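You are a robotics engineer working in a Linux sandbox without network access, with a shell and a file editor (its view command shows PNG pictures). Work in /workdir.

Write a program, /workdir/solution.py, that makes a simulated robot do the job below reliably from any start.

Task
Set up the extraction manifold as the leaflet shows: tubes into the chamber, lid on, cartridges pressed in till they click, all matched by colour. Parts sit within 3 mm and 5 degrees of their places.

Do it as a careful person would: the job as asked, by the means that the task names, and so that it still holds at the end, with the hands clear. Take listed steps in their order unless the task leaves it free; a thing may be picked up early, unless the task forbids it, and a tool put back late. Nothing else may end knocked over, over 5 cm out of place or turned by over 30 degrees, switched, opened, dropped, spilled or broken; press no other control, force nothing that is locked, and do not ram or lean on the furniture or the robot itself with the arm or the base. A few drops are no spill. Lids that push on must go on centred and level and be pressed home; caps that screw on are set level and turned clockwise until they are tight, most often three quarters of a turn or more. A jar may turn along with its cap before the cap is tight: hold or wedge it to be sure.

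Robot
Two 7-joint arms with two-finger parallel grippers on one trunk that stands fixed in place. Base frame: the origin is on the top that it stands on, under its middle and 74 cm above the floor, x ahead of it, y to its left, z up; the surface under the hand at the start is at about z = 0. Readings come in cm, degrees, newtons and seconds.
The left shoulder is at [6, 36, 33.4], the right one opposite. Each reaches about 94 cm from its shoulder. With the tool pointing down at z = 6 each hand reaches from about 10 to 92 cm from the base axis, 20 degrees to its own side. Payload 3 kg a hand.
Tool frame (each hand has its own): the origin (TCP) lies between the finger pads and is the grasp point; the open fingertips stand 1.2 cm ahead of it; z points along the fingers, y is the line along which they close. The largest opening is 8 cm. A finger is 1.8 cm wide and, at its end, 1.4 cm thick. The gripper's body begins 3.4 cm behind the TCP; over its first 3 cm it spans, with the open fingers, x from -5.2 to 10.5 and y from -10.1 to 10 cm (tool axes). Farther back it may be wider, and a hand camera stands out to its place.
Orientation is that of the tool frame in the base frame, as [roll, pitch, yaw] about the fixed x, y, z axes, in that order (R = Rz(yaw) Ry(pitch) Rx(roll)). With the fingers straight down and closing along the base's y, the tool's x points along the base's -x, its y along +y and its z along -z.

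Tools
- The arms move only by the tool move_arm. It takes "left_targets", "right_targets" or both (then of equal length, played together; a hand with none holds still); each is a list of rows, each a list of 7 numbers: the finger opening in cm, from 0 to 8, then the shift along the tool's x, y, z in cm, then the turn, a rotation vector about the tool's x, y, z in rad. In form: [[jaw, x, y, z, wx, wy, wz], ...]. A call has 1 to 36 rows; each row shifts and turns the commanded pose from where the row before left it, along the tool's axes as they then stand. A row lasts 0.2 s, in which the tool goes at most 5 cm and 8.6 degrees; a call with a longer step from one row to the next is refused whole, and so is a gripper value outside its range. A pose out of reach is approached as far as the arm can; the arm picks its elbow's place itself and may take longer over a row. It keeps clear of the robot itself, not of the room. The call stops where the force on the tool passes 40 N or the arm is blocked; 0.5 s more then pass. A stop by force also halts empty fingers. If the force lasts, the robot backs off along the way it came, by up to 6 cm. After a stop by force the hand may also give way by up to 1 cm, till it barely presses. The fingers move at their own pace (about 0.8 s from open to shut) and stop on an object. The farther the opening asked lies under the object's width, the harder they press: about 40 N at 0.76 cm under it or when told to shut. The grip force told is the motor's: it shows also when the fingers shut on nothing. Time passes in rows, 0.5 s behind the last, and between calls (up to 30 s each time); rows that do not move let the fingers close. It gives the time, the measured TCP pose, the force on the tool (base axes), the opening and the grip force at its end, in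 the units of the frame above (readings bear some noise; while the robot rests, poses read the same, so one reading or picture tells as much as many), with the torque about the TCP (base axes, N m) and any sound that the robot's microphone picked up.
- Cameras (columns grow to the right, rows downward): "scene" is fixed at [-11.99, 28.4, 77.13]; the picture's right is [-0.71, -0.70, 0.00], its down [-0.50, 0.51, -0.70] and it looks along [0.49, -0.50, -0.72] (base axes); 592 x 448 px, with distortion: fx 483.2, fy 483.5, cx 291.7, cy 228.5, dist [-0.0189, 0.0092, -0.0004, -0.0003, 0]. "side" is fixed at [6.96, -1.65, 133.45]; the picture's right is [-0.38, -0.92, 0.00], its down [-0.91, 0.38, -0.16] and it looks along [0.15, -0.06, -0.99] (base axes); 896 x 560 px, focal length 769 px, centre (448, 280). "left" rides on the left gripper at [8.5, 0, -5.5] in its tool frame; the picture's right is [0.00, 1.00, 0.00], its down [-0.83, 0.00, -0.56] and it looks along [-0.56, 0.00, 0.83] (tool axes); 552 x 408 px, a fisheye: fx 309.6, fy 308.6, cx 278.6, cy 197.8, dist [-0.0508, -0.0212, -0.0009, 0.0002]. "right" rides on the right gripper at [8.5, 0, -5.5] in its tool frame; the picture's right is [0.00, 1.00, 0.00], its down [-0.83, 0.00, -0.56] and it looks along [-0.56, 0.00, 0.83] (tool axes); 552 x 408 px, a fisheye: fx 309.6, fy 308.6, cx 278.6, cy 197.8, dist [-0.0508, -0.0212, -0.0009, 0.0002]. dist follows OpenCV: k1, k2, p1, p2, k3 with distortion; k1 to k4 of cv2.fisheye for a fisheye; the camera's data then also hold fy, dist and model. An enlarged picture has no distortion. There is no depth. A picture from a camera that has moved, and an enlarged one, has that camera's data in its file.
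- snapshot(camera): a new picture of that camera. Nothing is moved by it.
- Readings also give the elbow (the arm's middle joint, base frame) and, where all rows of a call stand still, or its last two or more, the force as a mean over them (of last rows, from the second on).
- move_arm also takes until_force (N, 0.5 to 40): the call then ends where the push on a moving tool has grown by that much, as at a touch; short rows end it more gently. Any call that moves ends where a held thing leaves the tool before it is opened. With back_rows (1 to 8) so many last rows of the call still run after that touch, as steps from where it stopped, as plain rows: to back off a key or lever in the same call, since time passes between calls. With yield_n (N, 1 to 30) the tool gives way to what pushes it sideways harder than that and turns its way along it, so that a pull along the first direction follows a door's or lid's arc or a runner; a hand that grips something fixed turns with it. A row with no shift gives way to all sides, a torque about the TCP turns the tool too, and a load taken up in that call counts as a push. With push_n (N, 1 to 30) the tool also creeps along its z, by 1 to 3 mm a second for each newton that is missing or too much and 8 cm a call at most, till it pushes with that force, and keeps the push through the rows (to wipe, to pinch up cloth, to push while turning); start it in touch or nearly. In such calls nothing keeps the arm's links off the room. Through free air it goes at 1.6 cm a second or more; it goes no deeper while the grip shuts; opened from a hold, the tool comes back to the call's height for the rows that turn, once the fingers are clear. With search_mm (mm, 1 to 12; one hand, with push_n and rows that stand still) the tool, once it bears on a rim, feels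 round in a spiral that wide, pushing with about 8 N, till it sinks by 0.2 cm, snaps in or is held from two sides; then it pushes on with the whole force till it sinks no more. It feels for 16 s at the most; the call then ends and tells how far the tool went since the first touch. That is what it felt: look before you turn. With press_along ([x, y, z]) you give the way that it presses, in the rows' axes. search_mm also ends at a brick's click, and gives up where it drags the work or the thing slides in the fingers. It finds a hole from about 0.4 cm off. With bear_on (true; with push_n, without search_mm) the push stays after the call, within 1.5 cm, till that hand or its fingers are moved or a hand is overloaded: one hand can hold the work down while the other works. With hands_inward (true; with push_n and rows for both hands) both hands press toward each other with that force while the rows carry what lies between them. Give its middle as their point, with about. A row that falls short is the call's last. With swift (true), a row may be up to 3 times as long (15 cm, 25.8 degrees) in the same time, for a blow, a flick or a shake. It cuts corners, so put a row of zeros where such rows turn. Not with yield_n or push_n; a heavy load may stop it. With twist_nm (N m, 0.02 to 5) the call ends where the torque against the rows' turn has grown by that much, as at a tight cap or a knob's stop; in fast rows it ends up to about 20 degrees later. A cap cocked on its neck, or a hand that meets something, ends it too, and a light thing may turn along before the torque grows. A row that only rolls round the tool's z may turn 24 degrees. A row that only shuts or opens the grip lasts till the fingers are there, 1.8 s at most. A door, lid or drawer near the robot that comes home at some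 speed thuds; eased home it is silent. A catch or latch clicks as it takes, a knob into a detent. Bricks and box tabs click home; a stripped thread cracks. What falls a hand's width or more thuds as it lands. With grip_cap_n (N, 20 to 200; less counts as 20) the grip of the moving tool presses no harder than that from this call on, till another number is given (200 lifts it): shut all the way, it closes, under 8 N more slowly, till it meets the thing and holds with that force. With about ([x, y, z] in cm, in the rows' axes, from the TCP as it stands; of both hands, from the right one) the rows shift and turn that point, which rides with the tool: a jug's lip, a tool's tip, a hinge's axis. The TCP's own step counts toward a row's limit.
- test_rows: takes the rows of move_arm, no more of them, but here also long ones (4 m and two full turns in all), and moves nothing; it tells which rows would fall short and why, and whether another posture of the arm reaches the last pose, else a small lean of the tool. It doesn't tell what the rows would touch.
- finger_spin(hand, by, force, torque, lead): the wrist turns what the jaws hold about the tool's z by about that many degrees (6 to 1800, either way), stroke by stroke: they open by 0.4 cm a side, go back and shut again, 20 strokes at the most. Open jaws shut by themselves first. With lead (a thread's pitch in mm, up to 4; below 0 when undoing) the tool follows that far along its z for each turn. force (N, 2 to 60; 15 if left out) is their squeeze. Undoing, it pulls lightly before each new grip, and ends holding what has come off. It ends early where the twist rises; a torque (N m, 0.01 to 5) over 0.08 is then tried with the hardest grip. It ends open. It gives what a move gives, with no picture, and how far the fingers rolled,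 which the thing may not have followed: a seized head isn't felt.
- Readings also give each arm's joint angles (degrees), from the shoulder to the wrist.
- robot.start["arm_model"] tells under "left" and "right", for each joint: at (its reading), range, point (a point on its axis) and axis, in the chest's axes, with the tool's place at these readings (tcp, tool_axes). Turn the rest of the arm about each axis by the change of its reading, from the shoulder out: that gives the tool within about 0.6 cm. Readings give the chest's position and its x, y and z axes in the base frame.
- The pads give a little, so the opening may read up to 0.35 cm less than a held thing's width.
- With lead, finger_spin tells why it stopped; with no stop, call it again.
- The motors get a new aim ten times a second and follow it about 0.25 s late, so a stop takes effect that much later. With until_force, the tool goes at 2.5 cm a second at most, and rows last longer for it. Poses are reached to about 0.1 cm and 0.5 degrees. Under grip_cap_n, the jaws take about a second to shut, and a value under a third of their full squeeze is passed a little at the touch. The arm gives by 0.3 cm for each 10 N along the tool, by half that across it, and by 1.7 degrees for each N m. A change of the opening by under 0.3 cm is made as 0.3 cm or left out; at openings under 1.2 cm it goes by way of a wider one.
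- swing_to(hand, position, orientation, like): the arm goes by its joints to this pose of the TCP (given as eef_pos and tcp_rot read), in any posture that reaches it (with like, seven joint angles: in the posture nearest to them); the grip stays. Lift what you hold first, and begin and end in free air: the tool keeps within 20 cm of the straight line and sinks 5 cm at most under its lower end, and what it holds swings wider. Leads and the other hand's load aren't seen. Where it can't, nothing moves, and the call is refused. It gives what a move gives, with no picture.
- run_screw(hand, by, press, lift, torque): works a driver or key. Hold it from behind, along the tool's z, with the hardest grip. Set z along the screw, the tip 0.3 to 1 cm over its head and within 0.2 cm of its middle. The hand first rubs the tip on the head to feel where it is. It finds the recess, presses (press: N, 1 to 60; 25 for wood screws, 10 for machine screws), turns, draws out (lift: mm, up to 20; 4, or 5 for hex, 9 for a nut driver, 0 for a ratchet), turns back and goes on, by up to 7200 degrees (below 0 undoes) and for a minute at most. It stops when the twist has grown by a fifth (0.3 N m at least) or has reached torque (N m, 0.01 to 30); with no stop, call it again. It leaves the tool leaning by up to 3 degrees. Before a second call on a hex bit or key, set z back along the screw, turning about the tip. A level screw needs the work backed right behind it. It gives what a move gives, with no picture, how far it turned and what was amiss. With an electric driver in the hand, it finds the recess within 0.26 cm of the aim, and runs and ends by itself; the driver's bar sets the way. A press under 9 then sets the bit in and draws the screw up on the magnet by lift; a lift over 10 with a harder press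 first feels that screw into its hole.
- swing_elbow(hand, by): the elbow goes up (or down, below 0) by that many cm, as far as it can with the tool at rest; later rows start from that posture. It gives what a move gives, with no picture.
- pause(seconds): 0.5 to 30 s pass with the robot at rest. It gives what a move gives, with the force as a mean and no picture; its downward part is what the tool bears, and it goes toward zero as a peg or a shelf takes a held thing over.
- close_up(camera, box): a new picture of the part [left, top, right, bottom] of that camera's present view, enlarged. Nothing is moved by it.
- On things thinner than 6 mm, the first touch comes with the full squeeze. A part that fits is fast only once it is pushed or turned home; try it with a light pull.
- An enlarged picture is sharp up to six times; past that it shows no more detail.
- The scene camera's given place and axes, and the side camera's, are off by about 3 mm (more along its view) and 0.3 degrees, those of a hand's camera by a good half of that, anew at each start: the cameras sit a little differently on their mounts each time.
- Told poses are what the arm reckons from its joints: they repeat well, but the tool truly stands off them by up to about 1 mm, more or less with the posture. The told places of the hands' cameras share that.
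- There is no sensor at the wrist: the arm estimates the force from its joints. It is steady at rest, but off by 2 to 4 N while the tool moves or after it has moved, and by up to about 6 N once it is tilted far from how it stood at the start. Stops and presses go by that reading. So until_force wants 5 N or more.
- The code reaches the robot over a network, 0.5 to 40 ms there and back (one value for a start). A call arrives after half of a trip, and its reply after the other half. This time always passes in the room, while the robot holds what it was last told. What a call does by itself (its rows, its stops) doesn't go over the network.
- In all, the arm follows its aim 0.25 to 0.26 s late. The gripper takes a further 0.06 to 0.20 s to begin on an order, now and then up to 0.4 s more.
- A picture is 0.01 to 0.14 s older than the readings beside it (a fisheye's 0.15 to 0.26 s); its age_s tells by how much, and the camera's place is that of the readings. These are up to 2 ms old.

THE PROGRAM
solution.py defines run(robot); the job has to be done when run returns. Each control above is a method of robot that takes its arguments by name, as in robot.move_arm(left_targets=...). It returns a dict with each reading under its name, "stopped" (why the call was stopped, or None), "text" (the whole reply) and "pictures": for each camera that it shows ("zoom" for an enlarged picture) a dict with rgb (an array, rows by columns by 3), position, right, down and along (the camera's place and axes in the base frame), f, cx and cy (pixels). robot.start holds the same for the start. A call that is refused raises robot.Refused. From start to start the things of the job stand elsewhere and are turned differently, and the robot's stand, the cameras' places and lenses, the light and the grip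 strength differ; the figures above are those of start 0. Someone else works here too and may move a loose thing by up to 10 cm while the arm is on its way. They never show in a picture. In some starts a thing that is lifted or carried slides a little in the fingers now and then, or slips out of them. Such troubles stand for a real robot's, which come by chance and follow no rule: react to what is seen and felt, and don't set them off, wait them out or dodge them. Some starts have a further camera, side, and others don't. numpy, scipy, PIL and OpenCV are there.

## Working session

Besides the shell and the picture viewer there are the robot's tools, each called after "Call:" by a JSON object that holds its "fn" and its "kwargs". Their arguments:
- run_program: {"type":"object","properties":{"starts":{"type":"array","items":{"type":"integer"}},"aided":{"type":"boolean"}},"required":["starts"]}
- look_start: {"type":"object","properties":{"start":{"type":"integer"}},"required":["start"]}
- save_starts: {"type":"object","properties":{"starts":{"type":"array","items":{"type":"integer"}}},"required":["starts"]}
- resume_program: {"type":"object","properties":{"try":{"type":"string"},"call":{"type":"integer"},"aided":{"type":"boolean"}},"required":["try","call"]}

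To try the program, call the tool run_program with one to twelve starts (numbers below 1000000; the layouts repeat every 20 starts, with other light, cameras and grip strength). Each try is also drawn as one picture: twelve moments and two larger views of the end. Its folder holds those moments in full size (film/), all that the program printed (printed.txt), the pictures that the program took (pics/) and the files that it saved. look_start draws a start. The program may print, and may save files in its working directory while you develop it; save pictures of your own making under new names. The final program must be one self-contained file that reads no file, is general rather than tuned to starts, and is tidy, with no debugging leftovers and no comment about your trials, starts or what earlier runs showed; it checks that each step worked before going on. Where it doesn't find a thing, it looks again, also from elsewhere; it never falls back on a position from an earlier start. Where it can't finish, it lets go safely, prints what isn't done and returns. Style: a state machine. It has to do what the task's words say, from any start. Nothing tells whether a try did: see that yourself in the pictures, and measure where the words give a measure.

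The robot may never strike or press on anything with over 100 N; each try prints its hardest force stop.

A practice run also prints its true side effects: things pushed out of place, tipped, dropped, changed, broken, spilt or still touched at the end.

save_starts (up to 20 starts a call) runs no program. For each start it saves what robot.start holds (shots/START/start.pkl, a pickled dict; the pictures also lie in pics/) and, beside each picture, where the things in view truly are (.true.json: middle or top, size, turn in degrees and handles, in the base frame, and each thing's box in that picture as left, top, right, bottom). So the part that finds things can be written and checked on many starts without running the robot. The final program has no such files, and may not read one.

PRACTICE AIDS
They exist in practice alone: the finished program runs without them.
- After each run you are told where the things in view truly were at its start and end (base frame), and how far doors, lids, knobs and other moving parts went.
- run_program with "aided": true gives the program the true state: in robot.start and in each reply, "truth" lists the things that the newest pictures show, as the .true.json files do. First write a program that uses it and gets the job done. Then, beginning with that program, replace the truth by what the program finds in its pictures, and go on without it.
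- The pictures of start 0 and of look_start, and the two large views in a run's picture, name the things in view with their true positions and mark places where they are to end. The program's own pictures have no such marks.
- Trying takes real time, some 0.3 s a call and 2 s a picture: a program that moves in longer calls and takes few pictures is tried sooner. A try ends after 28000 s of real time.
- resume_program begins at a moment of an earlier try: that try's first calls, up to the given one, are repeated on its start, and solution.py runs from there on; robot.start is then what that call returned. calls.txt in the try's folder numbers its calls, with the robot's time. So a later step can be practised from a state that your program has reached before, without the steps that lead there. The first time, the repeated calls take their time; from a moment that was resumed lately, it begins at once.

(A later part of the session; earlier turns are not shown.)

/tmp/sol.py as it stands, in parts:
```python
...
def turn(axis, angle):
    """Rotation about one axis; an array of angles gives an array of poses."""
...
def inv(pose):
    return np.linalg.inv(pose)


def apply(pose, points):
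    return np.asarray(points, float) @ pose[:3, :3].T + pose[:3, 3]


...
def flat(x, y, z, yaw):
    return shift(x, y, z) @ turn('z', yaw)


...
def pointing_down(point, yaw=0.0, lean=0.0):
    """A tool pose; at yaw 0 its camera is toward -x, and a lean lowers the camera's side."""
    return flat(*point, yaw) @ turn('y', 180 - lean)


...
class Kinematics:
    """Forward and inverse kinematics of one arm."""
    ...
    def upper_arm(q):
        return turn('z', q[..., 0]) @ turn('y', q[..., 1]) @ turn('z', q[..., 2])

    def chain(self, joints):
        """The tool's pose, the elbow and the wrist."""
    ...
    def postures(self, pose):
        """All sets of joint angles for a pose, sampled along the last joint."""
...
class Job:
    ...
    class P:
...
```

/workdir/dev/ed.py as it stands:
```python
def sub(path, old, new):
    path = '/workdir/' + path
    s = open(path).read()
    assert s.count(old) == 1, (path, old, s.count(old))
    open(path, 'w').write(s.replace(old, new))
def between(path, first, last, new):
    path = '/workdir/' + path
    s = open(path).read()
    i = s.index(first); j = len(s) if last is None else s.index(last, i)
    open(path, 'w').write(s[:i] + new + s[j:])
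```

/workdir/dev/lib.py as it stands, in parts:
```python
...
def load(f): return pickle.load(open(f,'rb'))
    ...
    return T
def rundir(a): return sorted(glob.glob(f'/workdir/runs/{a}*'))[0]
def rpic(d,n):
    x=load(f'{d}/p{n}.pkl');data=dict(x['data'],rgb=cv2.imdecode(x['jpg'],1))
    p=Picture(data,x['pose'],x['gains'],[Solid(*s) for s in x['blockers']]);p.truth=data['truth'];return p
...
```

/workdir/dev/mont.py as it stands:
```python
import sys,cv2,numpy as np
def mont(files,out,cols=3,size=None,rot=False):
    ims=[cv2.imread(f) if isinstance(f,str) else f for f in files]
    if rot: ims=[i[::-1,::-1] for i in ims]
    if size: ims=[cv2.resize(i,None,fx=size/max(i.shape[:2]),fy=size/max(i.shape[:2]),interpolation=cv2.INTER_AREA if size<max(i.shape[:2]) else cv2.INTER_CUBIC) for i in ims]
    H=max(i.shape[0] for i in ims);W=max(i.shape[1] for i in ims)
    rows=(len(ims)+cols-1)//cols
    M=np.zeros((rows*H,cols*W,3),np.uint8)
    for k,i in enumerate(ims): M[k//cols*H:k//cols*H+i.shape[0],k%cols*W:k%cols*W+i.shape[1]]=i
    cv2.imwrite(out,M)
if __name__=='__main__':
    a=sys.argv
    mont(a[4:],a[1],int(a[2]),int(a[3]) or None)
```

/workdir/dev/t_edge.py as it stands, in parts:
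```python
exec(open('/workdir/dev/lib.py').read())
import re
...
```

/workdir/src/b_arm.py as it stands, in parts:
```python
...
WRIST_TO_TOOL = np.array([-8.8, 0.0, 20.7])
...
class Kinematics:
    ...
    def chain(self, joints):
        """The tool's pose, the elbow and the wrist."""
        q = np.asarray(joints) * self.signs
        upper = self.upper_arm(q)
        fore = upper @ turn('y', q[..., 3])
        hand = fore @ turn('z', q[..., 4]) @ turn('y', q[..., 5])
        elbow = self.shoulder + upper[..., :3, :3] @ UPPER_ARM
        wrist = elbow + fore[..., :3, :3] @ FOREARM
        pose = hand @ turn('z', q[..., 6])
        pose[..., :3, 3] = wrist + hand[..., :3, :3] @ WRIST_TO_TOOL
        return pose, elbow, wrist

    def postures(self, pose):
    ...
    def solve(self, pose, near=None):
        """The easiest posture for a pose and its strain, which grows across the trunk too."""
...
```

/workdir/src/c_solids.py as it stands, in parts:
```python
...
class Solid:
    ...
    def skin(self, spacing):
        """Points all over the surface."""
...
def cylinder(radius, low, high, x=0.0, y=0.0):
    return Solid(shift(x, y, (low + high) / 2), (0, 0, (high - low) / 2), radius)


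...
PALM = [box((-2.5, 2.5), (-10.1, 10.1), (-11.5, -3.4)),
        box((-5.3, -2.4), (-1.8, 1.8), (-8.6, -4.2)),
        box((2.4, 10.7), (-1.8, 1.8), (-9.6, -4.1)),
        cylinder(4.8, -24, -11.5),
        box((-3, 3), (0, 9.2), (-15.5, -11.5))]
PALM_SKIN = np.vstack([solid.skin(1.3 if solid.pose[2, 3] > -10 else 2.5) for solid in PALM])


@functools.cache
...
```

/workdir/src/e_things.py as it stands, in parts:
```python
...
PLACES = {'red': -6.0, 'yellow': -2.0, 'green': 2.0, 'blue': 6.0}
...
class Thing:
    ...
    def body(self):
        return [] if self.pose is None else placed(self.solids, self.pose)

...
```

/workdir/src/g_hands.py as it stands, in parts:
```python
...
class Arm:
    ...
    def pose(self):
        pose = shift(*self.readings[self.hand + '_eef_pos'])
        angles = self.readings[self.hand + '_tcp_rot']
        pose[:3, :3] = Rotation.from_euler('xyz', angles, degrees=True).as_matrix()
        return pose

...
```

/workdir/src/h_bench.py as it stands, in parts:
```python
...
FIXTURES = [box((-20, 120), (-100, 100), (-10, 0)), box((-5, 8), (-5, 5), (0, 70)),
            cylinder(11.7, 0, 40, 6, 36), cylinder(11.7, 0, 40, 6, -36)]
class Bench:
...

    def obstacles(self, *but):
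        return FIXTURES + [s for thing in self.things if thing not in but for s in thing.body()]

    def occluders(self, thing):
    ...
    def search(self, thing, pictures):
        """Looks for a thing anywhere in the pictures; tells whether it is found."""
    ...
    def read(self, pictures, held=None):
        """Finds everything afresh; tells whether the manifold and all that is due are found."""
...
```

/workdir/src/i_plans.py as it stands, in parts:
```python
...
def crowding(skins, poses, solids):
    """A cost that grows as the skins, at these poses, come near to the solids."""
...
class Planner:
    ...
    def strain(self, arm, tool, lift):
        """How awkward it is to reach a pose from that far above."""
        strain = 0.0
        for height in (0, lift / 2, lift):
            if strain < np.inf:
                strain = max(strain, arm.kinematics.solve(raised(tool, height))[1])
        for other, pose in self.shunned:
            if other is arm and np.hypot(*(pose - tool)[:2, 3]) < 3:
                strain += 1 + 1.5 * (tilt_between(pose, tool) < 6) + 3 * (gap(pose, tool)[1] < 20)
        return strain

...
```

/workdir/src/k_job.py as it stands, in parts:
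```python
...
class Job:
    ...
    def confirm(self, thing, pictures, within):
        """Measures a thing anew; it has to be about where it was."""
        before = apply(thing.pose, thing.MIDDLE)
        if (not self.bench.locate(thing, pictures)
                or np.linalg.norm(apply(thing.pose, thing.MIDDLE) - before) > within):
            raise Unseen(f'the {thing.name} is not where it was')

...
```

View /workdir/runs/028_start102/film.png

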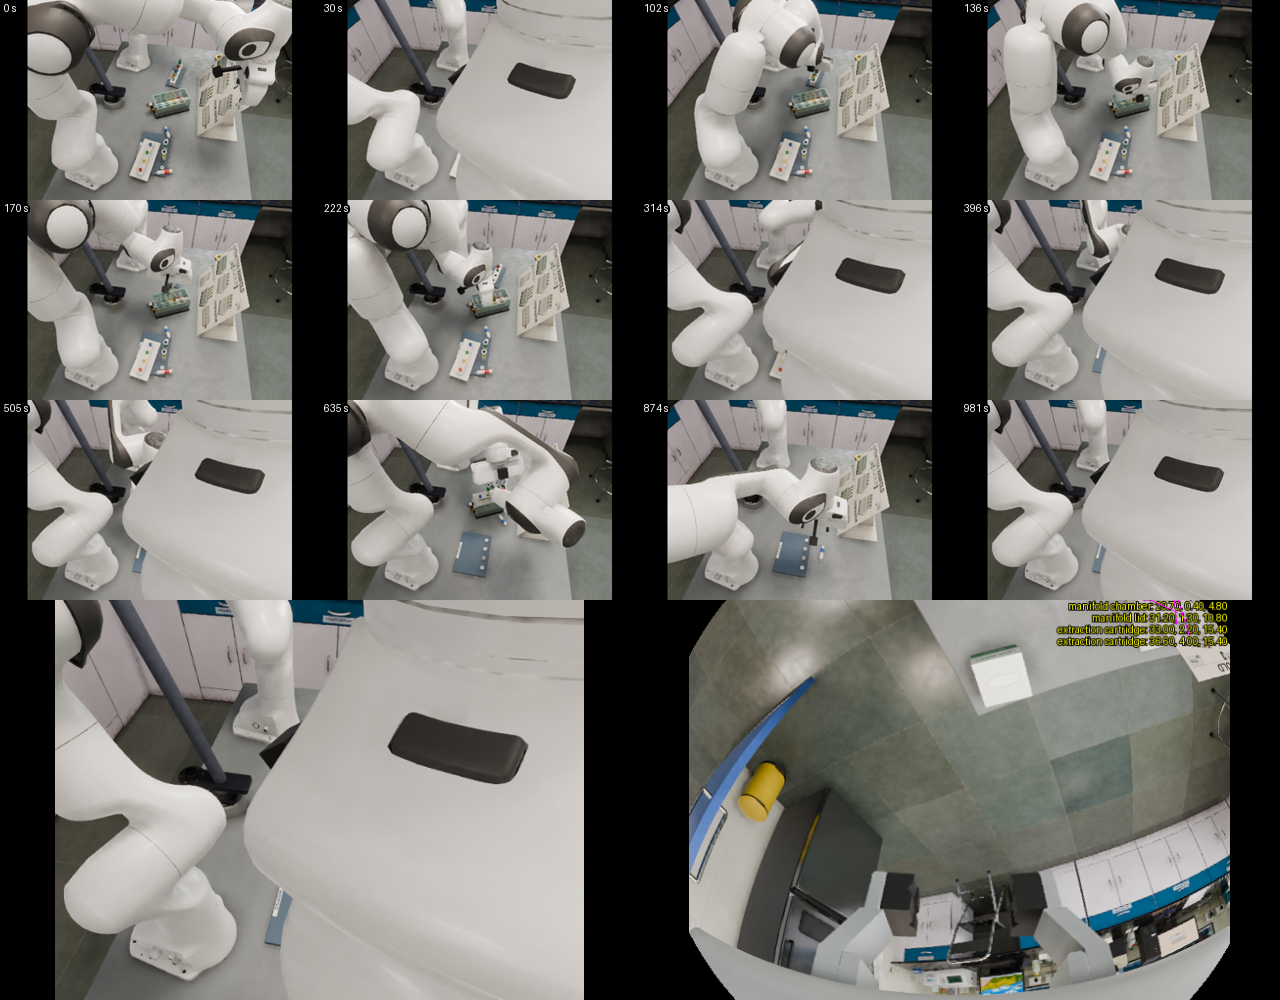

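```bash
cd /workdir && export OMP_NUM_THREADS=1 OPENBLAS_NUM_THREADS=1 && cat > dev/last.py <<'EOF'
# python3 dev/last.py 028 -> /tmp/a.png : the last picture of each try
exec(open('/workdir/dev/lib.py').read())
import glob,re
ims=[]
for d in sorted(sum([glob.glob(f'/workdir/runs/{a}*') for a in sys.argv[1:]],[])):
    n=max(int(re.search(r'p(\d+)\.pkl',f)[1]) for f in glob.glob(d+'/p[0-9]*.pkl'))
    im=np.clip(rpic(d,n).rgb[:,:,::-1],0,255).astype(np.uint8); s=min(380/im.shape[1],290/im.shape[0]); im=cv2.resize(im,None,fx=s,fy=s,interpolation=cv2.INTER_AREA)
    o=np.zeros((290,380,3),np.uint8); o[:im.shape[0],:im.shape[1]]=im; cv2.putText(o,d.split('start')[-1],(4,20),0,0.7,(0,255,255),2); ims.append(o)
while len(ims)%4: ims.append(0*ims[0])
cv2.imwrite('/tmp/a.png',np.vstack([np.hstack(ims[i:i+4]) for i in range(0,len(ims),4)]))
EOF
python3 dev/last.py 028; sed -n 418,442p runs/028_start102/log.txt | cut -c1-230; echo; sed -n 578,596p runs/028_start102/log.txt | cut -c1-230; echo; awk '/== ALIGN yellow cartridge/{f=1} f{print} /== LET_GO yellow cartridge/{exit}' runs/028_start100/log.txt | grep -v -E "height|n[2-4] " | cut -c1-170
```

```text
  fit77 blue cartridge p[306, 309] share 0.86 hits 138 moved 0.23/0.9 [30.37 -11.54 1.08|z -0.410 0.907 -0.10|yaw -63.6] 
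  fit78 blue cartridge p[306, 309] share 0.49 hits 91 moved 0.02/0.6 [32.34 -15.91 1.56|z 0.408 -0.906 0.11|yaw -63.8] 
  fit79 tray p[306, 309] share 0.69 hits 37 moved 0.15/0.5 [26.76 -25.50 -0.01|z 0.001 0.000 1.00|yaw -90.3] 
  fit80 tray p[306, 309] share 0.54 hits 15 moved 0.01/0.0 [26.74 -25.50 0.00|z 0.000 -0.000 1.00|yaw 89.7] 
  fit81 red cartridge p[306, 309] share 0.00 hits 0 moved 0.00/0.0 [36.38 -32.67 1.90|z 0.963 0.269 0.03|yaw -8.2] 
  fit82 red cartridge p[306, 309] share 0.00 hits 0 moved 0.00/0.0 [31.76 -33.96 1.75|z -0.963 -0.269 -0.03|yaw -8.2] 
  pick blue cartridge left tilt 90 depth 4.8 open 2.8 regrip False [32.30 -15.82 2.39|z 0.042 -0.093 -0.99|yaw -65.7]
== FETCH blue cartridge #309 real 629
   #310 t516 l  n2  [ 32.24 -15.56  22.37] F [-0.9, 0.6, 0.4] w 2.84   
  POSTURE want [  53.   11.   10.  124.   -2.   40. -181.] got [ -74.  -14.  136.  123.   16.   42. -194.] [32.20 -15.59 22.34|z 0.042 -0.093 -0.99|yaw -65.7] off 0.1/0
   #312 t524 l  n33 {'until_force': 9} [ 32.24 -15.62   5.75] F [-1.7, -0.8, 0.0] w 2.84   
  fit83 blue cartridge p[314] share 0.76 hits 60 moved 0.13/1.7 [30.46 -11.63 1.06|z -0.403 0.906 -0.13|yaw -64.1] 
  fit84 blue cartridge p[314] share 0.45 hits 42 moved 0.18/0.7 [32.46 -16.11 1.79|z 0.407 -0.905 0.12|yaw -63.9] 
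  fit85 blue cartridge p[306, 309, 314] share 0.81 hits 195 moved 0.12/1.0 [30.39 -11.54 1.03|z -0.407 0.906 -0.11|yaw -63.8] 
  fit86 blue cartridge p[306, 309, 314] share 0.47 hits 130 moved 0.06/0.8 [32.35 -15.90 1.51|z 0.410 -0.907 0.10|yaw -63.5] 
   #315 t527 l  n7 {'until_force': 9} [ 32.35 -15.79   2.41] F [-1.6, -0.7, 0.5] w 2.84   
   #316 t528 l  n1 {'grip_cap_n': 20} [ 32.38 -15.87   2.38] F [-1.5, -0.6, 0.4] w 1.46   
   #317 t529 l  n1 {'grip_cap_n': 200} [ 32.38 -15.87   2.38] F [-1.5, -0.7, 0.4] w 1.43   
   #318 t531 l  n6  [ 32.29 -15.8    5.43] F [-1.1, -1.2, 1.3] w 1.43   
   #319 t534 l  n12  [ 32.37 -15.79  23.42] F [-1.2, 0.2, 0.1] w 1.43 q[-75,-13,138,123,13,41,-192]  
== CHOOSE blue cartridge #319 real 648
== HAND_OVER blue cartridge #319 real 648
   #320 t536 l  n30  [ 33.74 -14.41  27.27] F [-1.0, -1.0, -0.3] w 0.0 q[-66,-4,127,130,-1,32,-132] stopped in row 9 (left hand): the held thing left the tool; the commanded pose is now the measured one thud
!! TROUBLE hand_over the blue cartridge slipped out of the fingers
== RECOVER blue cartridge #320 real 651

  fit112 blue cartridge p[413, 416] share 0.81 hits 163 moved 0.17/1.9 [40.42 -8.43 0.92|z 0.585 -0.810 0.04|yaw -70.3] 
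  fit113 blue cartridge p[413, 416] share 0.52 hits 83 moved 0.19/3.5 [37.54 -4.48 0.90|z -0.590 0.807 0.02|yaw 154.5] 
  fit114 tray p[413, 416] share 0.00 hits 0 moved 0.00/0.0 [26.81 -25.44 0.00|z 0.000 0.000 1.00|yaw -90.4] 
  fit115 tray p[413, 416] share 0.00 hits 0 moved 0.00/0.0 [26.81 -25.44 0.00|z 0.000 0.000 1.00|yaw 89.6] 
  pick blue cartridge left tilt -90 depth 1.2 open 2.3 regrip True [39.58 -7.51 1.79|z 0.164 0.070 -0.98|yaw -54.1]
== FETCH blue cartridge #416 real 839
   #417 t724 l  n2  [39.21 -7.71 22.69] F [-1.5, -1.4, 1.4] w 2.26   
  POSTURE want [  56.    7.   -1.  127.  -14.   45. -169.] got [  27.    8.   28.  127.  -19.   46. -165.] [39.17 -7.69 22.71|z 0.164 0.070 -0.98|yaw -54.1] off 0.0/0
   #419 t732 l  n35 {'until_force': 9} [39.1  -7.76  5.24] F [-0.4, -1.6, 1.4] w 2.26   
  fit116 blue cartridge p[421] share 0.77 hits 73 moved 0.14/0.7 [40.46 -8.41 0.92|z 0.582 -0.811 0.05|yaw -67.0] 
  fit117 blue cartridge p[421] share 0.56 hits 38 moved 0.37/1.3 [37.72 -4.69 1.00|z -0.586 0.810 -0.03|yaw -76.9] 
  fit118 blue cartridge p[421] share 0.56 hits 38 moved 0.01/0.0 [37.73 -4.70 1.01|z -0.586 0.810 -0.03|yaw -76.4] 
  fit119 blue cartridge p[413, 416, 421] share 0.75 hits 224 moved 0.21/0.9 [40.44 -8.42 0.92|z 0.589 -0.807 0.04|yaw -71.0] 
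  fit120 blue cartridge p[413, 416, 421] share 0.49 hits 113 moved 0.14/2.6 [37.59 -4.45 0.84|z -0.578 0.816 0.01|yaw -172.2] 
   #422 t734 l  n8 {'until_force': 9} [39.39 -8.19  4.39] F [-0.5, -1.6, 0.5] w 2.26  stopped in row 6 (left hand): the arm was blocked (forearm on something outside); the commanded pose is now th 
   #423 t735 l  n2  [39.12 -7.68  5.14] F [0.3, -2.1, -0.3] w 2.26   
!! TROUBLE fetch the left hand touched something on its way
== RECOVER blue cartridge #423 real 849
   #424 t737 l  n4  [38.49 -7.96  8.62] F [-1.5, -0.8, 0.9] w 2.26   

== ALIGN yellow cartridge #275 real 528
   #276 t421 l  n15  [ 24.86 -32.25  26.97] F [-0.5, 0.9, 2.0] w 1.5 q[29,50,66,85,-51,73,-168]  
   #277 t423 l  n7  [ 31.11 -14.52  26.97] F [-0.9, -0.4, 0.7] w 1.5   
   #278 t424 l swing_elbow n0 {'hand': 'left', 'by': 6.363500253063279} [ 31.15 -14.54  26.94] F [-1.5, 1.4, 0.8] w 1.5 q[-11,10,75,128,-12,40,-184]  
  POSTURE want [  62.    3.    1.  128.    3.   40. -195.] got [ -11.   10.   75.  128.  -12.   40. -184.] [31.11 -14.54 26.93|z 0.043 -0.168 -0.98|yaw -75.8] off 0.0/0
  fit68 yellow cartridge p[280] share 0.88 hits 66 moved 0.00/0.0 [31.16 -14.58 28.33|z 0.005 -0.018 1.00|yaw 104.2] 
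  inhand x +0.02 z +0.02 turned 1.2
  fit69 lid p[280] share 0.97 hits 112 moved 0.07/0.2 [33.10 -14.64 8.96|z -0.000 0.000 1.00|yaw -1.0] 
   #282 t430 l  n17 {'until_force': 9} [ 31.07 -14.6   18.9 ] F [0.0, -0.2, 2.3] w 1.47   
  fit70 yellow cartridge p[284] share 0.86 hits 64 moved 0.00/0.0 [31.08 -14.59 20.30|z -0.002 -0.002 1.00|yaw 103.9] 
  inhand x -0.01 z +0.03 turned 1.1
  fit71 lid p[284] share 0.98 hits 104 moved 0.06/0.0 [33.08 -14.65 8.94|z -0.000 -0.001 1.00|yaw -1.0] 
== FEEL yellow cartridge #284 real 544
   #286 t436 l  n28 {'until_force': 10} [ 30.72 -14.66  18.49] F [-0.9, -0.8, 3.5] w 1.47  stopped in row 16 (left hand): the force on the tool changed by as much as was 
   #288 t440 l  n20 {'until_force': 10} [ 31.06 -14.63  18.47] F [-1.2, 1.8, 1.4] w 1.47  stopped in row 9 (left hand): the force on the tool changed by as much as was as
   #290 t443 l  n21 {'until_force': 10} [ 31.13 -14.63  18.48] F [-0.3, 0.2, 1.8] w 1.47  stopped in row 9 (left hand): the force on the tool changed by as much as was as
   #292 t447 l  n21 {'until_force': 10} [ 31.04 -14.54  18.48] F [-0.5, 2.9, 1.0] w 1.47  stopped in row 9 (left hand): the force on the tool changed by as much as was as
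   #294 t450 l  n21 {'until_force': 10} [ 31.09 -14.57  18.46] F [-0.3, 1.1, 0.3] w 1.47  stopped in row 9 (left hand): the force on the tool changed by as much as was as
   #296 t454 l  n22 {'until_force': 10} [ 31.11 -14.59  18.47] F [0.4, -0.1, 2.1] w 1.47  stopped in row 9 (left hand): the force on the tool changed by as much as was as
   #298 t458 l  n21 {'until_force': 10} [ 31.11 -14.64  18.46] F [-1.0, 1.0, 1.3] w 1.47  stopped in row 10 (left hand): the force on the tool changed by as much as was a
   #300 t461 l  n20 {'until_force': 10} [ 31.1  -14.55  18.47] F [-0.9, 1.9, 2.7] w 1.45  stopped in row 9 (left hand): the force on the tool changed by as much as was as
   #302 t464 l  n20 {'until_force': 10} [ 31.01 -14.56  18.47] F [-2.4, 0.0, 3.1] w 1.45  stopped in row 9 (left hand): the force on the tool changed by as much as was as
   #304 t468 l  n21 {'until_force': 10} [ 31.15 -14.61  18.46] F [-1.5, 0.6, 3.4] w 1.45  stopped in row 9 (left hand): the force on the tool changed by as much as was as
   #306 t471 l  n21 {'until_force': 10} [ 31.11 -14.56  18.46] F [-0.8, 1.1, 2.7] w 1.45  stopped in row 9 (left hand): the force on the tool changed by as much as was as
   #308 t475 l  n21 {'until_force': 10} [ 31.16 -14.66  18.47] F [-1.2, 0.6, 1.3] w 1.45  stopped in row 11 (left hand): the force on the tool changed by as much as was a
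   #310 t478 l  n20 {'until_force': 10} [ 31.07 -14.54  18.43] F [-1.3, 0.9, 2.0] w 1.45  stopped in row 6 (left hand): the force on the tool changed by as much as was as
   #312 t484 l  n20 {'until_force': 10} [ 31.03 -14.5   17.6 ] F [-1.4, 1.8, 2.6] w 1.45  stopped in row 18 (left hand): the force on the tool changed by as much as was a
== PRESS yellow cartridge #312 real 627
  fit72 yellow cartridge p[314] share 0.87 hits 63 moved 0.00/0.0 [31.12 -14.81 18.99|z 0.020 -0.168 0.99|yaw 104.2] 
  inhand x +0.22 z +0.07 turned 8.3
  fit73 lid p[314] share 0.98 hits 105 moved 0.10/0.1 [33.16 -14.67 8.95|z -0.000 -0.001 1.00|yaw -0.9] 
== LIFT_OFF yellow cartridge #314 real 631
== ALIGN yellow cartridge #315 real 634
   #316 t488 l  n6  [ 31.13 -14.54  26.89] F [-1.0, 0.6, -0.4] w 1.45   
  POSTURE want [  42.    1.   22.  134.   -3.   27. -175.] got [ -14.    2.   78.  134.   -6.   27. -173.] [31.13 -14.59 26.94|z 0.156 -0.272 -0.95|yaw -61.0] off 0.0/0
  fit74 yellow cartridge p[319] share 0.81 hits 59 moved 0.00/0.0 [31.11 -14.52 28.24|z -0.004 0.012 1.00|yaw 118.9] 
  inhand x +0.07 z +0.15 turned 7.7
  fit75 lid p[319] share 0.92 hits 102 moved 0.04/0.0 [33.16 -14.70 8.97|z -0.001 0.000 1.00|yaw -0.9] 
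   #321 t495 l  n17 {'until_force': 9} [ 31.17 -14.71  19.07] F [-1.1, 1.9, 2.2] w 1.45   
  fit76 yellow cartridge p[323] share 0.84 hits 61 moved 0.00/0.0 [31.14 -14.66 20.36|z -0.007 -0.000 1.00|yaw 119.4] 
  inhand x +0.06 z +0.16 turned 7.7
  fit77 lid p[323] share 0.94 hits 87 moved 0.05/0.1 [33.17 -14.70 8.95|z -0.000 -0.000 1.00|yaw -0.9] 
== FEEL yellow cartridge #323 real 651
   #325 t502 l  n28 {'until_force': 10} [ 30.83 -14.93  18.47] F [-0.4, -0.1, 1.7] w 1.45  stopped in row 20 (left hand): the force on the tool changed by as much as was 
   #327 t505 l  n18 {'until_force': 10} [ 31.22 -14.66  18.43] F [-1.6, 0.0, 1.1] w 1.45  stopped in row 6 (left hand): the force on the tool changed by as much as was as
   #329 t509 l  n19 {'until_force': 10} [ 31.23 -14.72  18.19] F [-1.0, 1.3, 2.0] w 1.45  stopped in row 14 (left hand): the force on the tool changed by as much as was a
== PRESS yellow cartridge #329 real 676
  fit78 yellow cartridge p[331] share 0.92 hits 67 moved 0.00/0.0 [31.43 -15.10 19.55|z 0.040 -0.075 1.00|yaw 119.3] 
  inhand x +0.53 z +0.22 turned 11.7
  fit79 lid p[331] share 0.95 hits 82 moved 0.06/0.2 [33.18 -14.68 8.95|z -0.000 -0.000 1.00|yaw -1.0] 
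   #332 t512 l  n1  [ 30.95 -14.29  18.16] F [-0.1, 0.4, 1.2] w 1.45   
   #333 t516 l  n23 {'until_force': 20} [ 31.   -14.37  17.56] F [-0.2, 1.8, 2.9] w 1.45  stopped in row 22 (left hand): the force on the tool changed by as much as was a
== PRESS yellow cartridge #333 real 693
== LET_GO yellow cartridge #333 real 693
```

View /tmp/a.png

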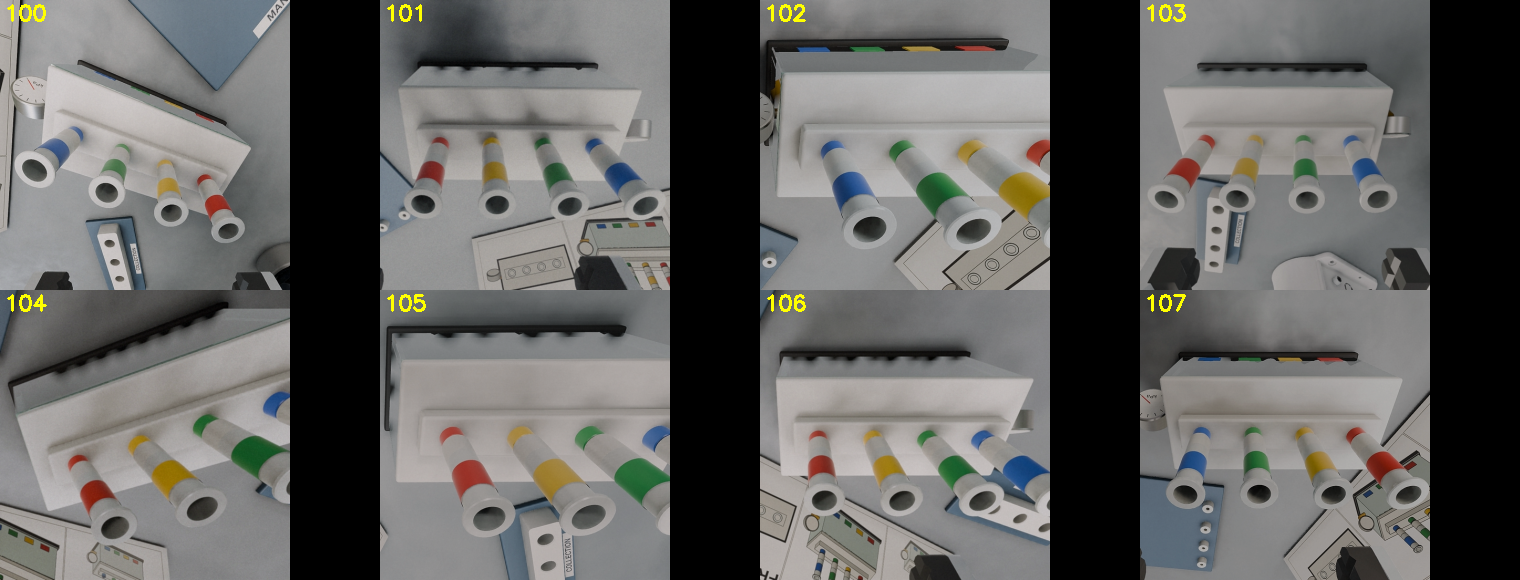

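```bash
cd /workdir && export OMP_NUM_THREADS=1 OPENBLAS_NUM_THREADS=1 && cat dev/lib.py | head -40; sed -n 540,577p runs/028_start102/log.txt | grep -E "^     |read" | tail -15; grep -h "forearm\|upper arm\|blocked" runs/*/log.txt | cut -c1-220 | head -20; grep -l "blocked" runs/*/log.txt
```

```text
import glob,pickle,sys,os
sys.path.insert(0,'/workdir/dev')
for _f in sorted(glob.glob('/workdir/src/*.py')): exec(compile(open(_f).read(),_f,'exec'))
from mont import mont
np.set_printoptions(precision=3,suppress=True,linewidth=170)
def load(f): return pickle.load(open(f,'rb'))
MOUNT=shift(8.5,0,-5.5)@turn('y',-34.2)@turn('z',90)
def draw(p,items,scale=1,crop=None):
    im=np.clip(p.rgb[:,:,::-1],0,255).astype(np.uint8)
    im=cv2.resize(im,None,fx=scale,fy=scale,interpolation=cv2.INTER_CUBIC);U=[]
    for thing,pose in items:
        t=p.trace(thing,pose,())
        if not len(t[0]):continue
        u=(p.project(t[0])+.5)*scale;U.append(u)
        for a in u: cv2.circle(im,(int(a[0]*4-2),int(a[1]*4-2)),4,(255,0,255),-1,cv2.LINE_AA,2)
    if crop and U:
        U=np.vstack(U);c=(U.min(0)+U.max(0))/2;r=np.ptp(U,axis=0).max()/2*1.3+10
        im=cv2.resize(cv2.getRectSubPix(im,(int(2*r),int(2*r)),tuple(c)),(crop,crop),interpolation=cv2.INTER_CUBIC)
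    return im
def tool_of(read,h):
    T=shift(*read[h+'_eef_pos']);T[:3,:3]=Rotation.from_euler('xyz',read[h+'_tcp_rot'],degrees=True).as_matrix();return T
_M=load('/workdir/dev/mounts.pkl')
def gains_of(s,h):
    return 140/np.median(np.vstack([load(f'/workdir/data/{s}/z{h}{k}.pkl')['pic']['rgb'].reshape(-1,3)[::7] for k in range(3)]),0)
_G={}
def pic(s,n):
    d=load(f'/workdir/data/{s}/{n}.pkl');h=d['hand'][0]
    if (s,h) not in _G:_G[s,h]=gains_of(s,h)
    return Picture(d['pic'],d['tool']@_M[s,h],_G[s,h],placed(finger_solids(d['jaw']),d['tool']))
def truth(s):
    T={}
    for n in('zr0','zr1','zr2','zl0','zl1','zl2','t0'):
        t=load(f'/workdir/data/{s}/{n}.pkl')['truth']
        for k in set(x['name'] for x in t):
            v=[x for x in t if x['name']==k]
            if len(v)>len(T.get(k,[])):T[k]=v
    return T
def rundir(a): return sorted(glob.glob(f'/workdir/runs/{a}*'))[0]
def rpic(d,n):
    x=load(f'{d}/p{n}.pkl');data=dict(x['data'],rgb=cv2.imdecode(x['jpg'],1))
   #422 t734 l  n8 {'until_force': 9} [39.39 -8.19  4.39] F [-0.5, -1.6, 0.5] w 2.26  stopped in row 6 (left hand): the arm was blocked (forearm on something outside); the commanded pose is now th 
runs/028_start102/log.txt
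```

```bash
cd /workdir && export OMP_NUM_THREADS=1 OPENBLAS_NUM_THREADS=1 && grep -n -E "leaflet|read \[" runs/028_start102/log.txt | cut -c1-200; grep -n -E "^(42[0-3])[ :.]" runs/028_start102/calls.txt | cut -c1-400; ls runs/028_start102 | grep -v "^p[0-9]"; ls runs/028_start102/film; cat > /tmp/w.py <<'EOF'
exec(open('/workdir/dev/lib.py').read())
st=load(glob.glob('/workdir/shots/2/start.pkl')[0])
K=Kinematics(st,'left')
T=pointing_down((39.39,-8.19,4.39),0,0)
q0=np.array([27,8,28,127,-19,46,-165.]); P,e,w=K.chain(q0); print(P,e,w)
T=P.copy();T[:3,3]=39.39,-8.19,4.39
Q=K.postures(T); q=Q[np.argmin(np.abs(Q[:,6]-q0[6])+np.abs(Q[:,4]-q0[4])+0.01*np.abs(Q[:,0]-q0[0]))]; print(q); P,e,w=K.chain(q); print(e,w)
qq=q*K.signs; F=K.upper_arm(qq)@turn('y',qq[3])@turn('z',qq[4]); print(F[:3,:3]); F[:3,3]=w
lid=flat(31.2,1.3,9,-153)
for c,x in PLACES.items():
    top=apply(lid,[x,0,10.05]); print(c,top,apply(inv(F),top))
EOF
python3 /tmp/w.py
```

```text
23:  read [9, 12, 15, 18, 25, 28, 31, 34] 81s
25:     leaflet [45.31 0.79 0.00|z 0.000 0.000 1.00|yaw 1.0]
462:  read [327, 330, 333, 336, 340, 343, 346, 349] 8s
464:     leaflet [45.39 0.79 0.00|z 0.000 0.000 1.00|yaw 1.0]
614:  read [430, 433, 436, 439, 443, 446, 449, 452] 6s
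616:     leaflet [45.03 0.00 0.00|z 0.000 0.000 1.00|yaw 0.0]
420:420 732.6 s pause
421:421 732.7 s close_up
422:422 734.5 s move_arm
423:423 735.4 s move_arm
calls.txt
film
film.png
fits.pkl
log.txt
pics
printed.txt
solution.py
00_0s.png
01_30s.png
02_102s.png
03_136s.png
04_170s.png
05_222s.png
06_314s.png
07_396s.png
08_505s.png
09_635s.png
10_874s.png
11_981s.png
[[ 0.6   -0.785  0.154 39.189]
 [-0.8   -0.595  0.077 -7.289]
 [ 0.031 -0.169 -0.985 22.419]
 [ 0.     0.     0.     1.   ]] [14.577 27.278 63.669] [32.694 -0.728 42.93 ]
[  58.73    30.296   -5.061  125.445  -18.157   23.849 -162.   ]
[18.57  16.687 56.529] [33.32  -1.471 24.98 ]
[[-0.237  0.932  0.273]
 [ 0.895  0.319 -0.312]
 [-0.378  0.171 -0.91 ]]
red [36.546  4.024 19.05 ] [6.392 3.749 4.567]
yellow [32.982  2.208 19.05 ] [ 5.612 -0.153  4.158]
green [29.418  0.392 19.05 ] [ 4.832 -4.055  3.75 ]
blue [25.854 -1.424 19.05 ] [ 4.053 -7.957  3.342]
```

```bash
cd /workdir && export OMP_NUM_THREADS=1 OPENBLAS_NUM_THREADS=1 && cat > /tmp/w.py <<'EOF'
exec(open('/workdir/dev/lib.py').read())
ims=[]
for s in (0,2,5):
  st=load(f'/workdir/shots/{s}/start.pkl')
  for cam in ('scene','side'):
    if cam not in st['pictures']: continue
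    d=st['pictures'][cam]; im=np.ascontiguousarray(d['rgb'][:,:,::-1])
    R=np.array([d['right'],d['down'],d['along']])
    for h in('left','right'):
        K=Kinematics(st,h); q=np.array(st[h+'_joint angles']); P,e,w=K.chain(q); qq=q*K.signs
        F=K.upper_arm(qq)@turn('y',qq[3])@turn('z',qq[4]); F[:3,3]=w
        for y,c in ((13,(0,0,255)),(0,(0,255,0)),(-5.5,(255,0,0))):
            a=np.linspace(0,6.28,40); pts=apply(F,np.c_[5.3*np.cos(a),y+0*a,5.3*np.sin(a)]); l=(pts-d['position'])@R.T; u=l[:,:2]/l[:,2:]*d['f']+[d['cx'],d['cy']]
            for p in u: cv2.circle(im,(int(p[0]),int(p[1])),1,c,-1)
    ims.append(cv2.resize(im,(int(im.shape[1]*450/im.shape[0]),450)))
o=np.zeros((900,1400,3),np.uint8);x=y=0
for im in ims:
    if x+im.shape[1]>1400: x=0;y+=450
    if y>=900:break
    o[y:y+450,x:x+im.shape[1]]=im;x+=im.shape[1]
cv2.imwrite('/tmp/a.png',o)
EOF
python3 /tmp/w.py; cat dev/t_plan.py; ls /tmp/survey*.pkl
```

```text
import sys;sys.path.insert(0,'/workdir/dev')
from lib import *
import time
class R:
    def __init__(s,n): s.start=load(f'/workdir/shots/{n}/start.pkl')
S=load('/tmp/survey2.pkl')
def desc(pick):
    if pick is None:return 'NONE'
    g=pick.grip;m=inv(g)[:3,2]
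    return f"{pick.arm.hand[0]}{np.degrees(np.arctan2(-m[0],-m[2])):.0f}"+('' if from_the_top(g) else f"/d{-g[2,3]:.1f}/b{np.hypot(*g[:2,3]):.2f}/o{pick.opening}/r{tilt_between(pick.part.pose@g,turn('x',180)):.0f}")+('/REGRIP' if pick.regrip else '')
def setpose(arm,T):
    arm.readings[arm.hand+'_eef_pos']=T[:3,3];arm.readings[arm.hand+'_tcp_rot']=Rotation.from_matrix(T[:3,:3]).as_euler('xyz',degrees=True)
def one(s,change=None):
    t0=time.time();b=Bench();r=R(s%20);rd=dict(r.start);arms=[Arm(r,h,rd) for h in('right','left')];P=Planner(b,arms)
    for t in b.things: t.pose=S[s%20][t.name][0]
    b.leaflet.solids=S[s%20]['leaflet'][1];o=[s];n=0
    if change and not change(b,s):return
    while b.due():
        due=b.due();st=[p for p in due if p.pose[2,2]>.8]
        res=[(P.pick(p),p) for p in (st[:1] or due)]
        (c,pick),p=min(res,key=lambda x:x[0][0])
        if c>4 or not st: o.append(f'{p.name[0]}{p.name.split()[-1][0].upper()}:{desc(pick)}={c:.1f}')
        if pick and pick.regrip and n<5:
            n+=1;a=pick.arm;a.part=p;a.held=inv(pick.grip);setpose(a,p.pose@pick.grip);rd[a.hand+'_grip_width']=pick.width
            T=P.clear_spot(a);a.part=None;o.append('NOSPOT' if T is None else f'->({T[0,3]:.0f},{T[1,3]:.0f})')
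            if T is not None: p.pose=T@a.held;continue
        p.pose=b.seat(p);b.done.add(p);b.placed.add(p)
    print(*o,round(time.time()-t0),flush=True)
if __name__=='__main__':
    from multiprocessing import Pool
    Pool(2).map(one,[int(a) for a in sys.argv[1:]] or range(20),1)
/tmp/survey.pkl
/tmp/survey2.pkl
/tmp/survey_all.pkl
```

View /tmp/a.png

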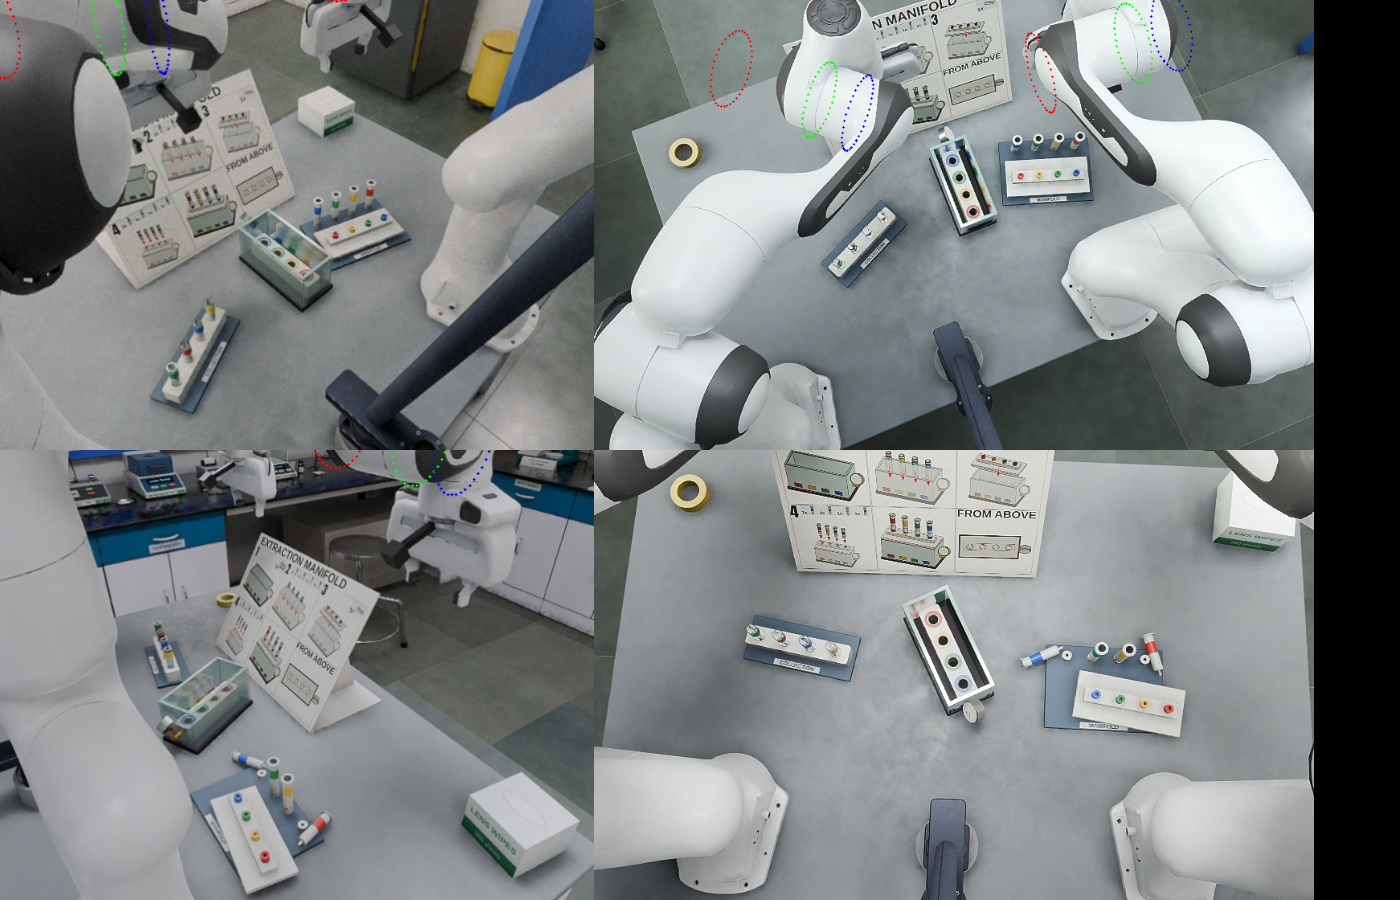

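```bash
cd /workdir && export OMP_NUM_THREADS=1 OPENBLAS_NUM_THREADS=1 && python3 dev/t_plan.py | sort -n > /tmp/plan_before.txt; cat > /tmp/e.py <<'EOF'
exec(open('/workdir/dev/ed.py').read())
sub('src/b_arm.py', '''        """The tool's pose, the elbow and the wrist."""
''', '''        """The tool's pose, the elbow's place, and the pose of the wrist's housing."""
''')
sub('src/b_arm.py', '''        hand = fore @ turn('z', q[..., 4]) @ turn('y', q[..., 5])
''', '''        rolled = fore @ turn('z', q[..., 4])
        hand = rolled @ turn('y', q[..., 5])
''')
sub('src/b_arm.py', '''        pose = hand @ turn('z', q[..., 6])
        pose[..., :3, 3] = wrist + hand[..., :3, :3] @ WRIST_TO_TOOL
        return pose, elbow, wrist
''', '''        pose, housing = hand @ turn('z', q[..., 6]), rolled @ turn('x', 90 * self.side)
        pose[..., :3, 3] = wrist + hand[..., :3, :3] @ WRIST_TO_TOOL
        housing[..., :3, 3] = wrist
        return pose, elbow, housing
''')
sub('src/c_solids.py', '''for solid in PALM])
''', '''for solid in PALM])
WRIST_SKIN = cylinder(6.0, -5.5, 13).skin(1.5)
''')
sub('src/h_bench.py', '''    def obstacles(self, *but):
        return FIXTURES + [s for thing in self.things if thing not in but for s in thing.body()]
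''', '''    def bodies(self, *but):
        return [solid for thing in self.things if thing not in but for solid in thing.body()]

    def obstacles(self, *but):
        return FIXTURES + self.bodies(*but)
''')
sub('src/i_plans.py', '''        strain = 0.0
        for height in (0, lift / 2, lift):
''', '''        posture, strain = arm.kinematics.solve(tool)
        if posture is not None:
            housing = arm.kinematics.chain(posture)[2]
            strain += crowding([WRIST_SKIN], [housing], self.bench.bodies())
        for height in (lift / 2, lift):
''')
EOF
python3 /tmp/e.py; python3 dev/t_plan.py | sort -n > /tmp/plan_after.txt; diff /tmp/plan_before.txt /tmp/plan_after.txt | cut -c1-250
```

```text
1,13c1,13
< 0 rC:l-10=4.6 6
< 1 7
< 2 bC:l90/d4.8/b0.80/o2.8/r7=4.9 rC:l90/d5.9/b0.65/o2.8/r1=9.1 15
< 3 rC:l90/d5.4/b0.50/o2.8/r4=3.9 bC:l90/d1.2/b0.65/o2.3/r2/REGRIP=12.0 ->(34,-6) bC:l90/d4.8/b0.65/o2.8/r0=2.6 26
< 4 yC:l135/d3.6/b0.65/o8.0/r9/REGRIP=13.4 ->(38,20) yC:r90/d4.8/b0.65/o2.8/r0=3.2 rC:l135/d3.6/b0.65/o8.0/r3/REGRIP=15.4 ->(38,-32) rC:r75/d5.2/b0.63/o2.8/r15=5.3 26
< 5 rC:l75/d5.2/b0.63/o2.8/r5=5.8 11
< 6 gC:r90/d5.4/b0.65/o2.8/r17=4.6 rC:r105/d4.4/b0.63/o2.8/r27=4.7 yC:l75/d4.6/b0.77/o2.8/r10=10.4 29
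< 7 yC:r-105/d6.1/b0.77/o2.8/r18=6.9 10
< 8 bT:r0=4.1 6
< 9 gC:l90/d5.4/b0.65/o2.8/r4=5.1 11
< 10 gC:r75/d1.0/b0.63/o2.8/r18/REGRIP=10.2 ->(42,-42) gC:r90/d4.8/b0.65/o2.8/r0=4.0 14
< 11 bT:l0=4.2 yC:l10=4.5 rC:r20=4.6 8
< 12 rC:l90/d4.8/b0.65/o2.8/r3=5.8 14
---
> 0 rC:l-10=4.6 8
> 1 9
> 2 bC:l105/d5.0/b0.77/o2.8/r8=5.7 rC:l90/d5.9/b0.65/o2.8/r1=9.1 17
> 3 rC:l90/d5.4/b0.50/o2.8/r4=3.9 bC:r90/d1.2/b0.65/o2.3/r2/REGRIP=12.3 ->(34,-6) bC:l90/d4.8/b0.65/o2.8/r0=2.6 30
> 4 yC:l135/d3.6/b0.65/o8.0/r9/REGRIP=13.4 ->(38,20) yC:r90/d4.8/b0.65/o2.8/r0=3.2 rC:l135/d3.6/b0.65/o8.0/r3/REGRIP=15.4 ->(38,-32) rC:r75/d5.2/b0.63/o2.8/r15=5.3 31
> 5 rC:l75/d5.2/b0.63/o2.8/r5=5.8 13
> 6 gC:r90/d5.4/b0.65/o2.8/r17=4.6 rC:r105/d4.4/b0.63/o2.8/r27=4.7 yC:l75/d4.6/b0.77/o2.8/r10=10.4 34
> 7 yC:r-105/d6.1/b0.77/o2.8/r18=6.9 13
> 8 bT:r0=4.1 8
> 9 gC:l90/d5.4/b0.65/o2.8/r4=5.1 14
> 10 gC:r75/d1.0/b0.63/o2.8/r18/REGRIP=10.2 ->(42,-42) gC:r90/d4.8/b0.65/o2.8/r0=4.0 16
> 11 bT:l0=4.2 yC:l10=4.5 rC:r20=4.6 10
> 12 rC:l90/d4.8/b0.65/o2.8/r3=5.8 15
15,19c15,19
< 14 lL:l0=5.5 8
< 15 rC:l75/d5.7/b0.63/o2.8/r4=5.2 yC:l90/d5.9/b0.65/o2.8/r1=5.5 15
< 16 rC:l10=4.0 bC:l-90/d1.2/b0.65/o2.8/r2/REGRIP=9.7 ->(38,-32) bC:r90/d4.8/b0.65/o2.8/r0=5.1 17
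< 17 rC:r75/d5.3/b0.48/o2.8/r33=4.1 14
< 18 bC:l90/d1.8/b0.65/o2.8/r1/REGRIP=9.7 ->(42,28) bC:l90/d4.8/b0.65/o2.8/r0=2.3 gC:r-105/d5.6/b0.63/o2.8/r19=3.5 rC:r75/d5.7/b0.77/o2.3/r13=12.9 36
---
> 14 lL:l0=5.5 10
> 15 rC:l75/d5.7/b0.63/o2.8/r4=5.2 yC:l90/d5.9/b0.65/o2.8/r1=5.5 16
> 16 rC:l10=4.0 bC:l-90/d1.2/b0.65/o2.8/r2/REGRIP=9.7 ->(38,-32) bC:r90/d4.8/b0.65/o2.8/r0=5.1 18
> 17 rC:r75/d5.3/b0.48/o2.8/r33=4.1 16
> 18 bC:l105/d1.4/b0.63/o2.8/r16/REGRIP=10.6 ->(42,28) bC:l90/d4.8/b0.65/o2.8/r0=2.4 gC:r-105/d5.6/b0.63/o2.8/r19=3.5 rC:r75/d5.7/b0.77/o2.3/r13=12.9 36
```

```bash
cd /workdir && for d in runs/02[0-68]*; do grep -H "^!!" $d/log.txt | sed -e 's/runs.//' -e 's/.log.txt:!! TROUBLE//' | cut -c1-110; done | awk '{k=$1; $1=""; a[k]=a[k]" |"$0} END{for(k in a) print k, a[k]}' | sort | sed -e 's/ out of the fingers//g' -e 's/ is not where it was/ moved?/g' -e 's/cartridge/c./g' | cut -c1-330; ls -d runs/02[0-68]* | wc -l
```

```text
021_start11  | insert the blue c. is not seen in the fingers | align the blue c. is not seen in the fingers | align the blue c. is not seen in the fingers | align the blue c. is not seen in the fingers | align the blue c. is not seen in the fingers | align the blue c. is not seen in the fingers | align the blue c. is not seen in
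021_start19  | inspect the blue c. cannot be reached | inspect the blue c. cannot be reached | fetch the blue c. slipped
021_start3  | check the red c. does not sit in its place | align the lid moved? | survey the chamber is not found | survey the chamber is not found | survey the chamber is not found | survey the chamber is not found | survey the chamber is not found | survey the chamber is not found | set_down the left hand touched something on 
021_start6  | fetch the lid slipped
024_start11  | inspect the left hand does not get where it is needed | inspect the left hand does not get where it is needed | inspect the left hand does not get where it is needed | inspect the left hand does not get where it is needed | inspect the left hand does not get where it is needed | inspect the left hand does not get 
024_start12  | fetch the left hand does not get where it is needed | insert the lid moved?
024_start3  | align the green c. slipped | insert the yellow c. is not seen in the fingers | align the yellow c. is not seen in the fingers | align the yellow c. is not seen in the fingers | align the yellow c. is not seen in the fingers | inspect the yellow c. moved? | insert the green c. does not go in | align the green c. is 
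025_start13  | align the lid moved?
025_start3  | align the green c. slipped
026_start15  | fetch the right hand does not get where it is needed
026_start16  | fetch the left hand does not get where it is needed
026_start23  | fetch the blue c. slipped
026_start46  | press the lid moved? | survey the chamber is not found | survey the chamber is not found | survey the chamber is not found | survey the chamber is not found | survey the chamber is not found | survey the chamber is not found | survey the chamber is not found
028_start102  | hand_over the blue c. slipped | fetch the left hand touched something on its way
028_start105  | align the chamber moved?
39
```

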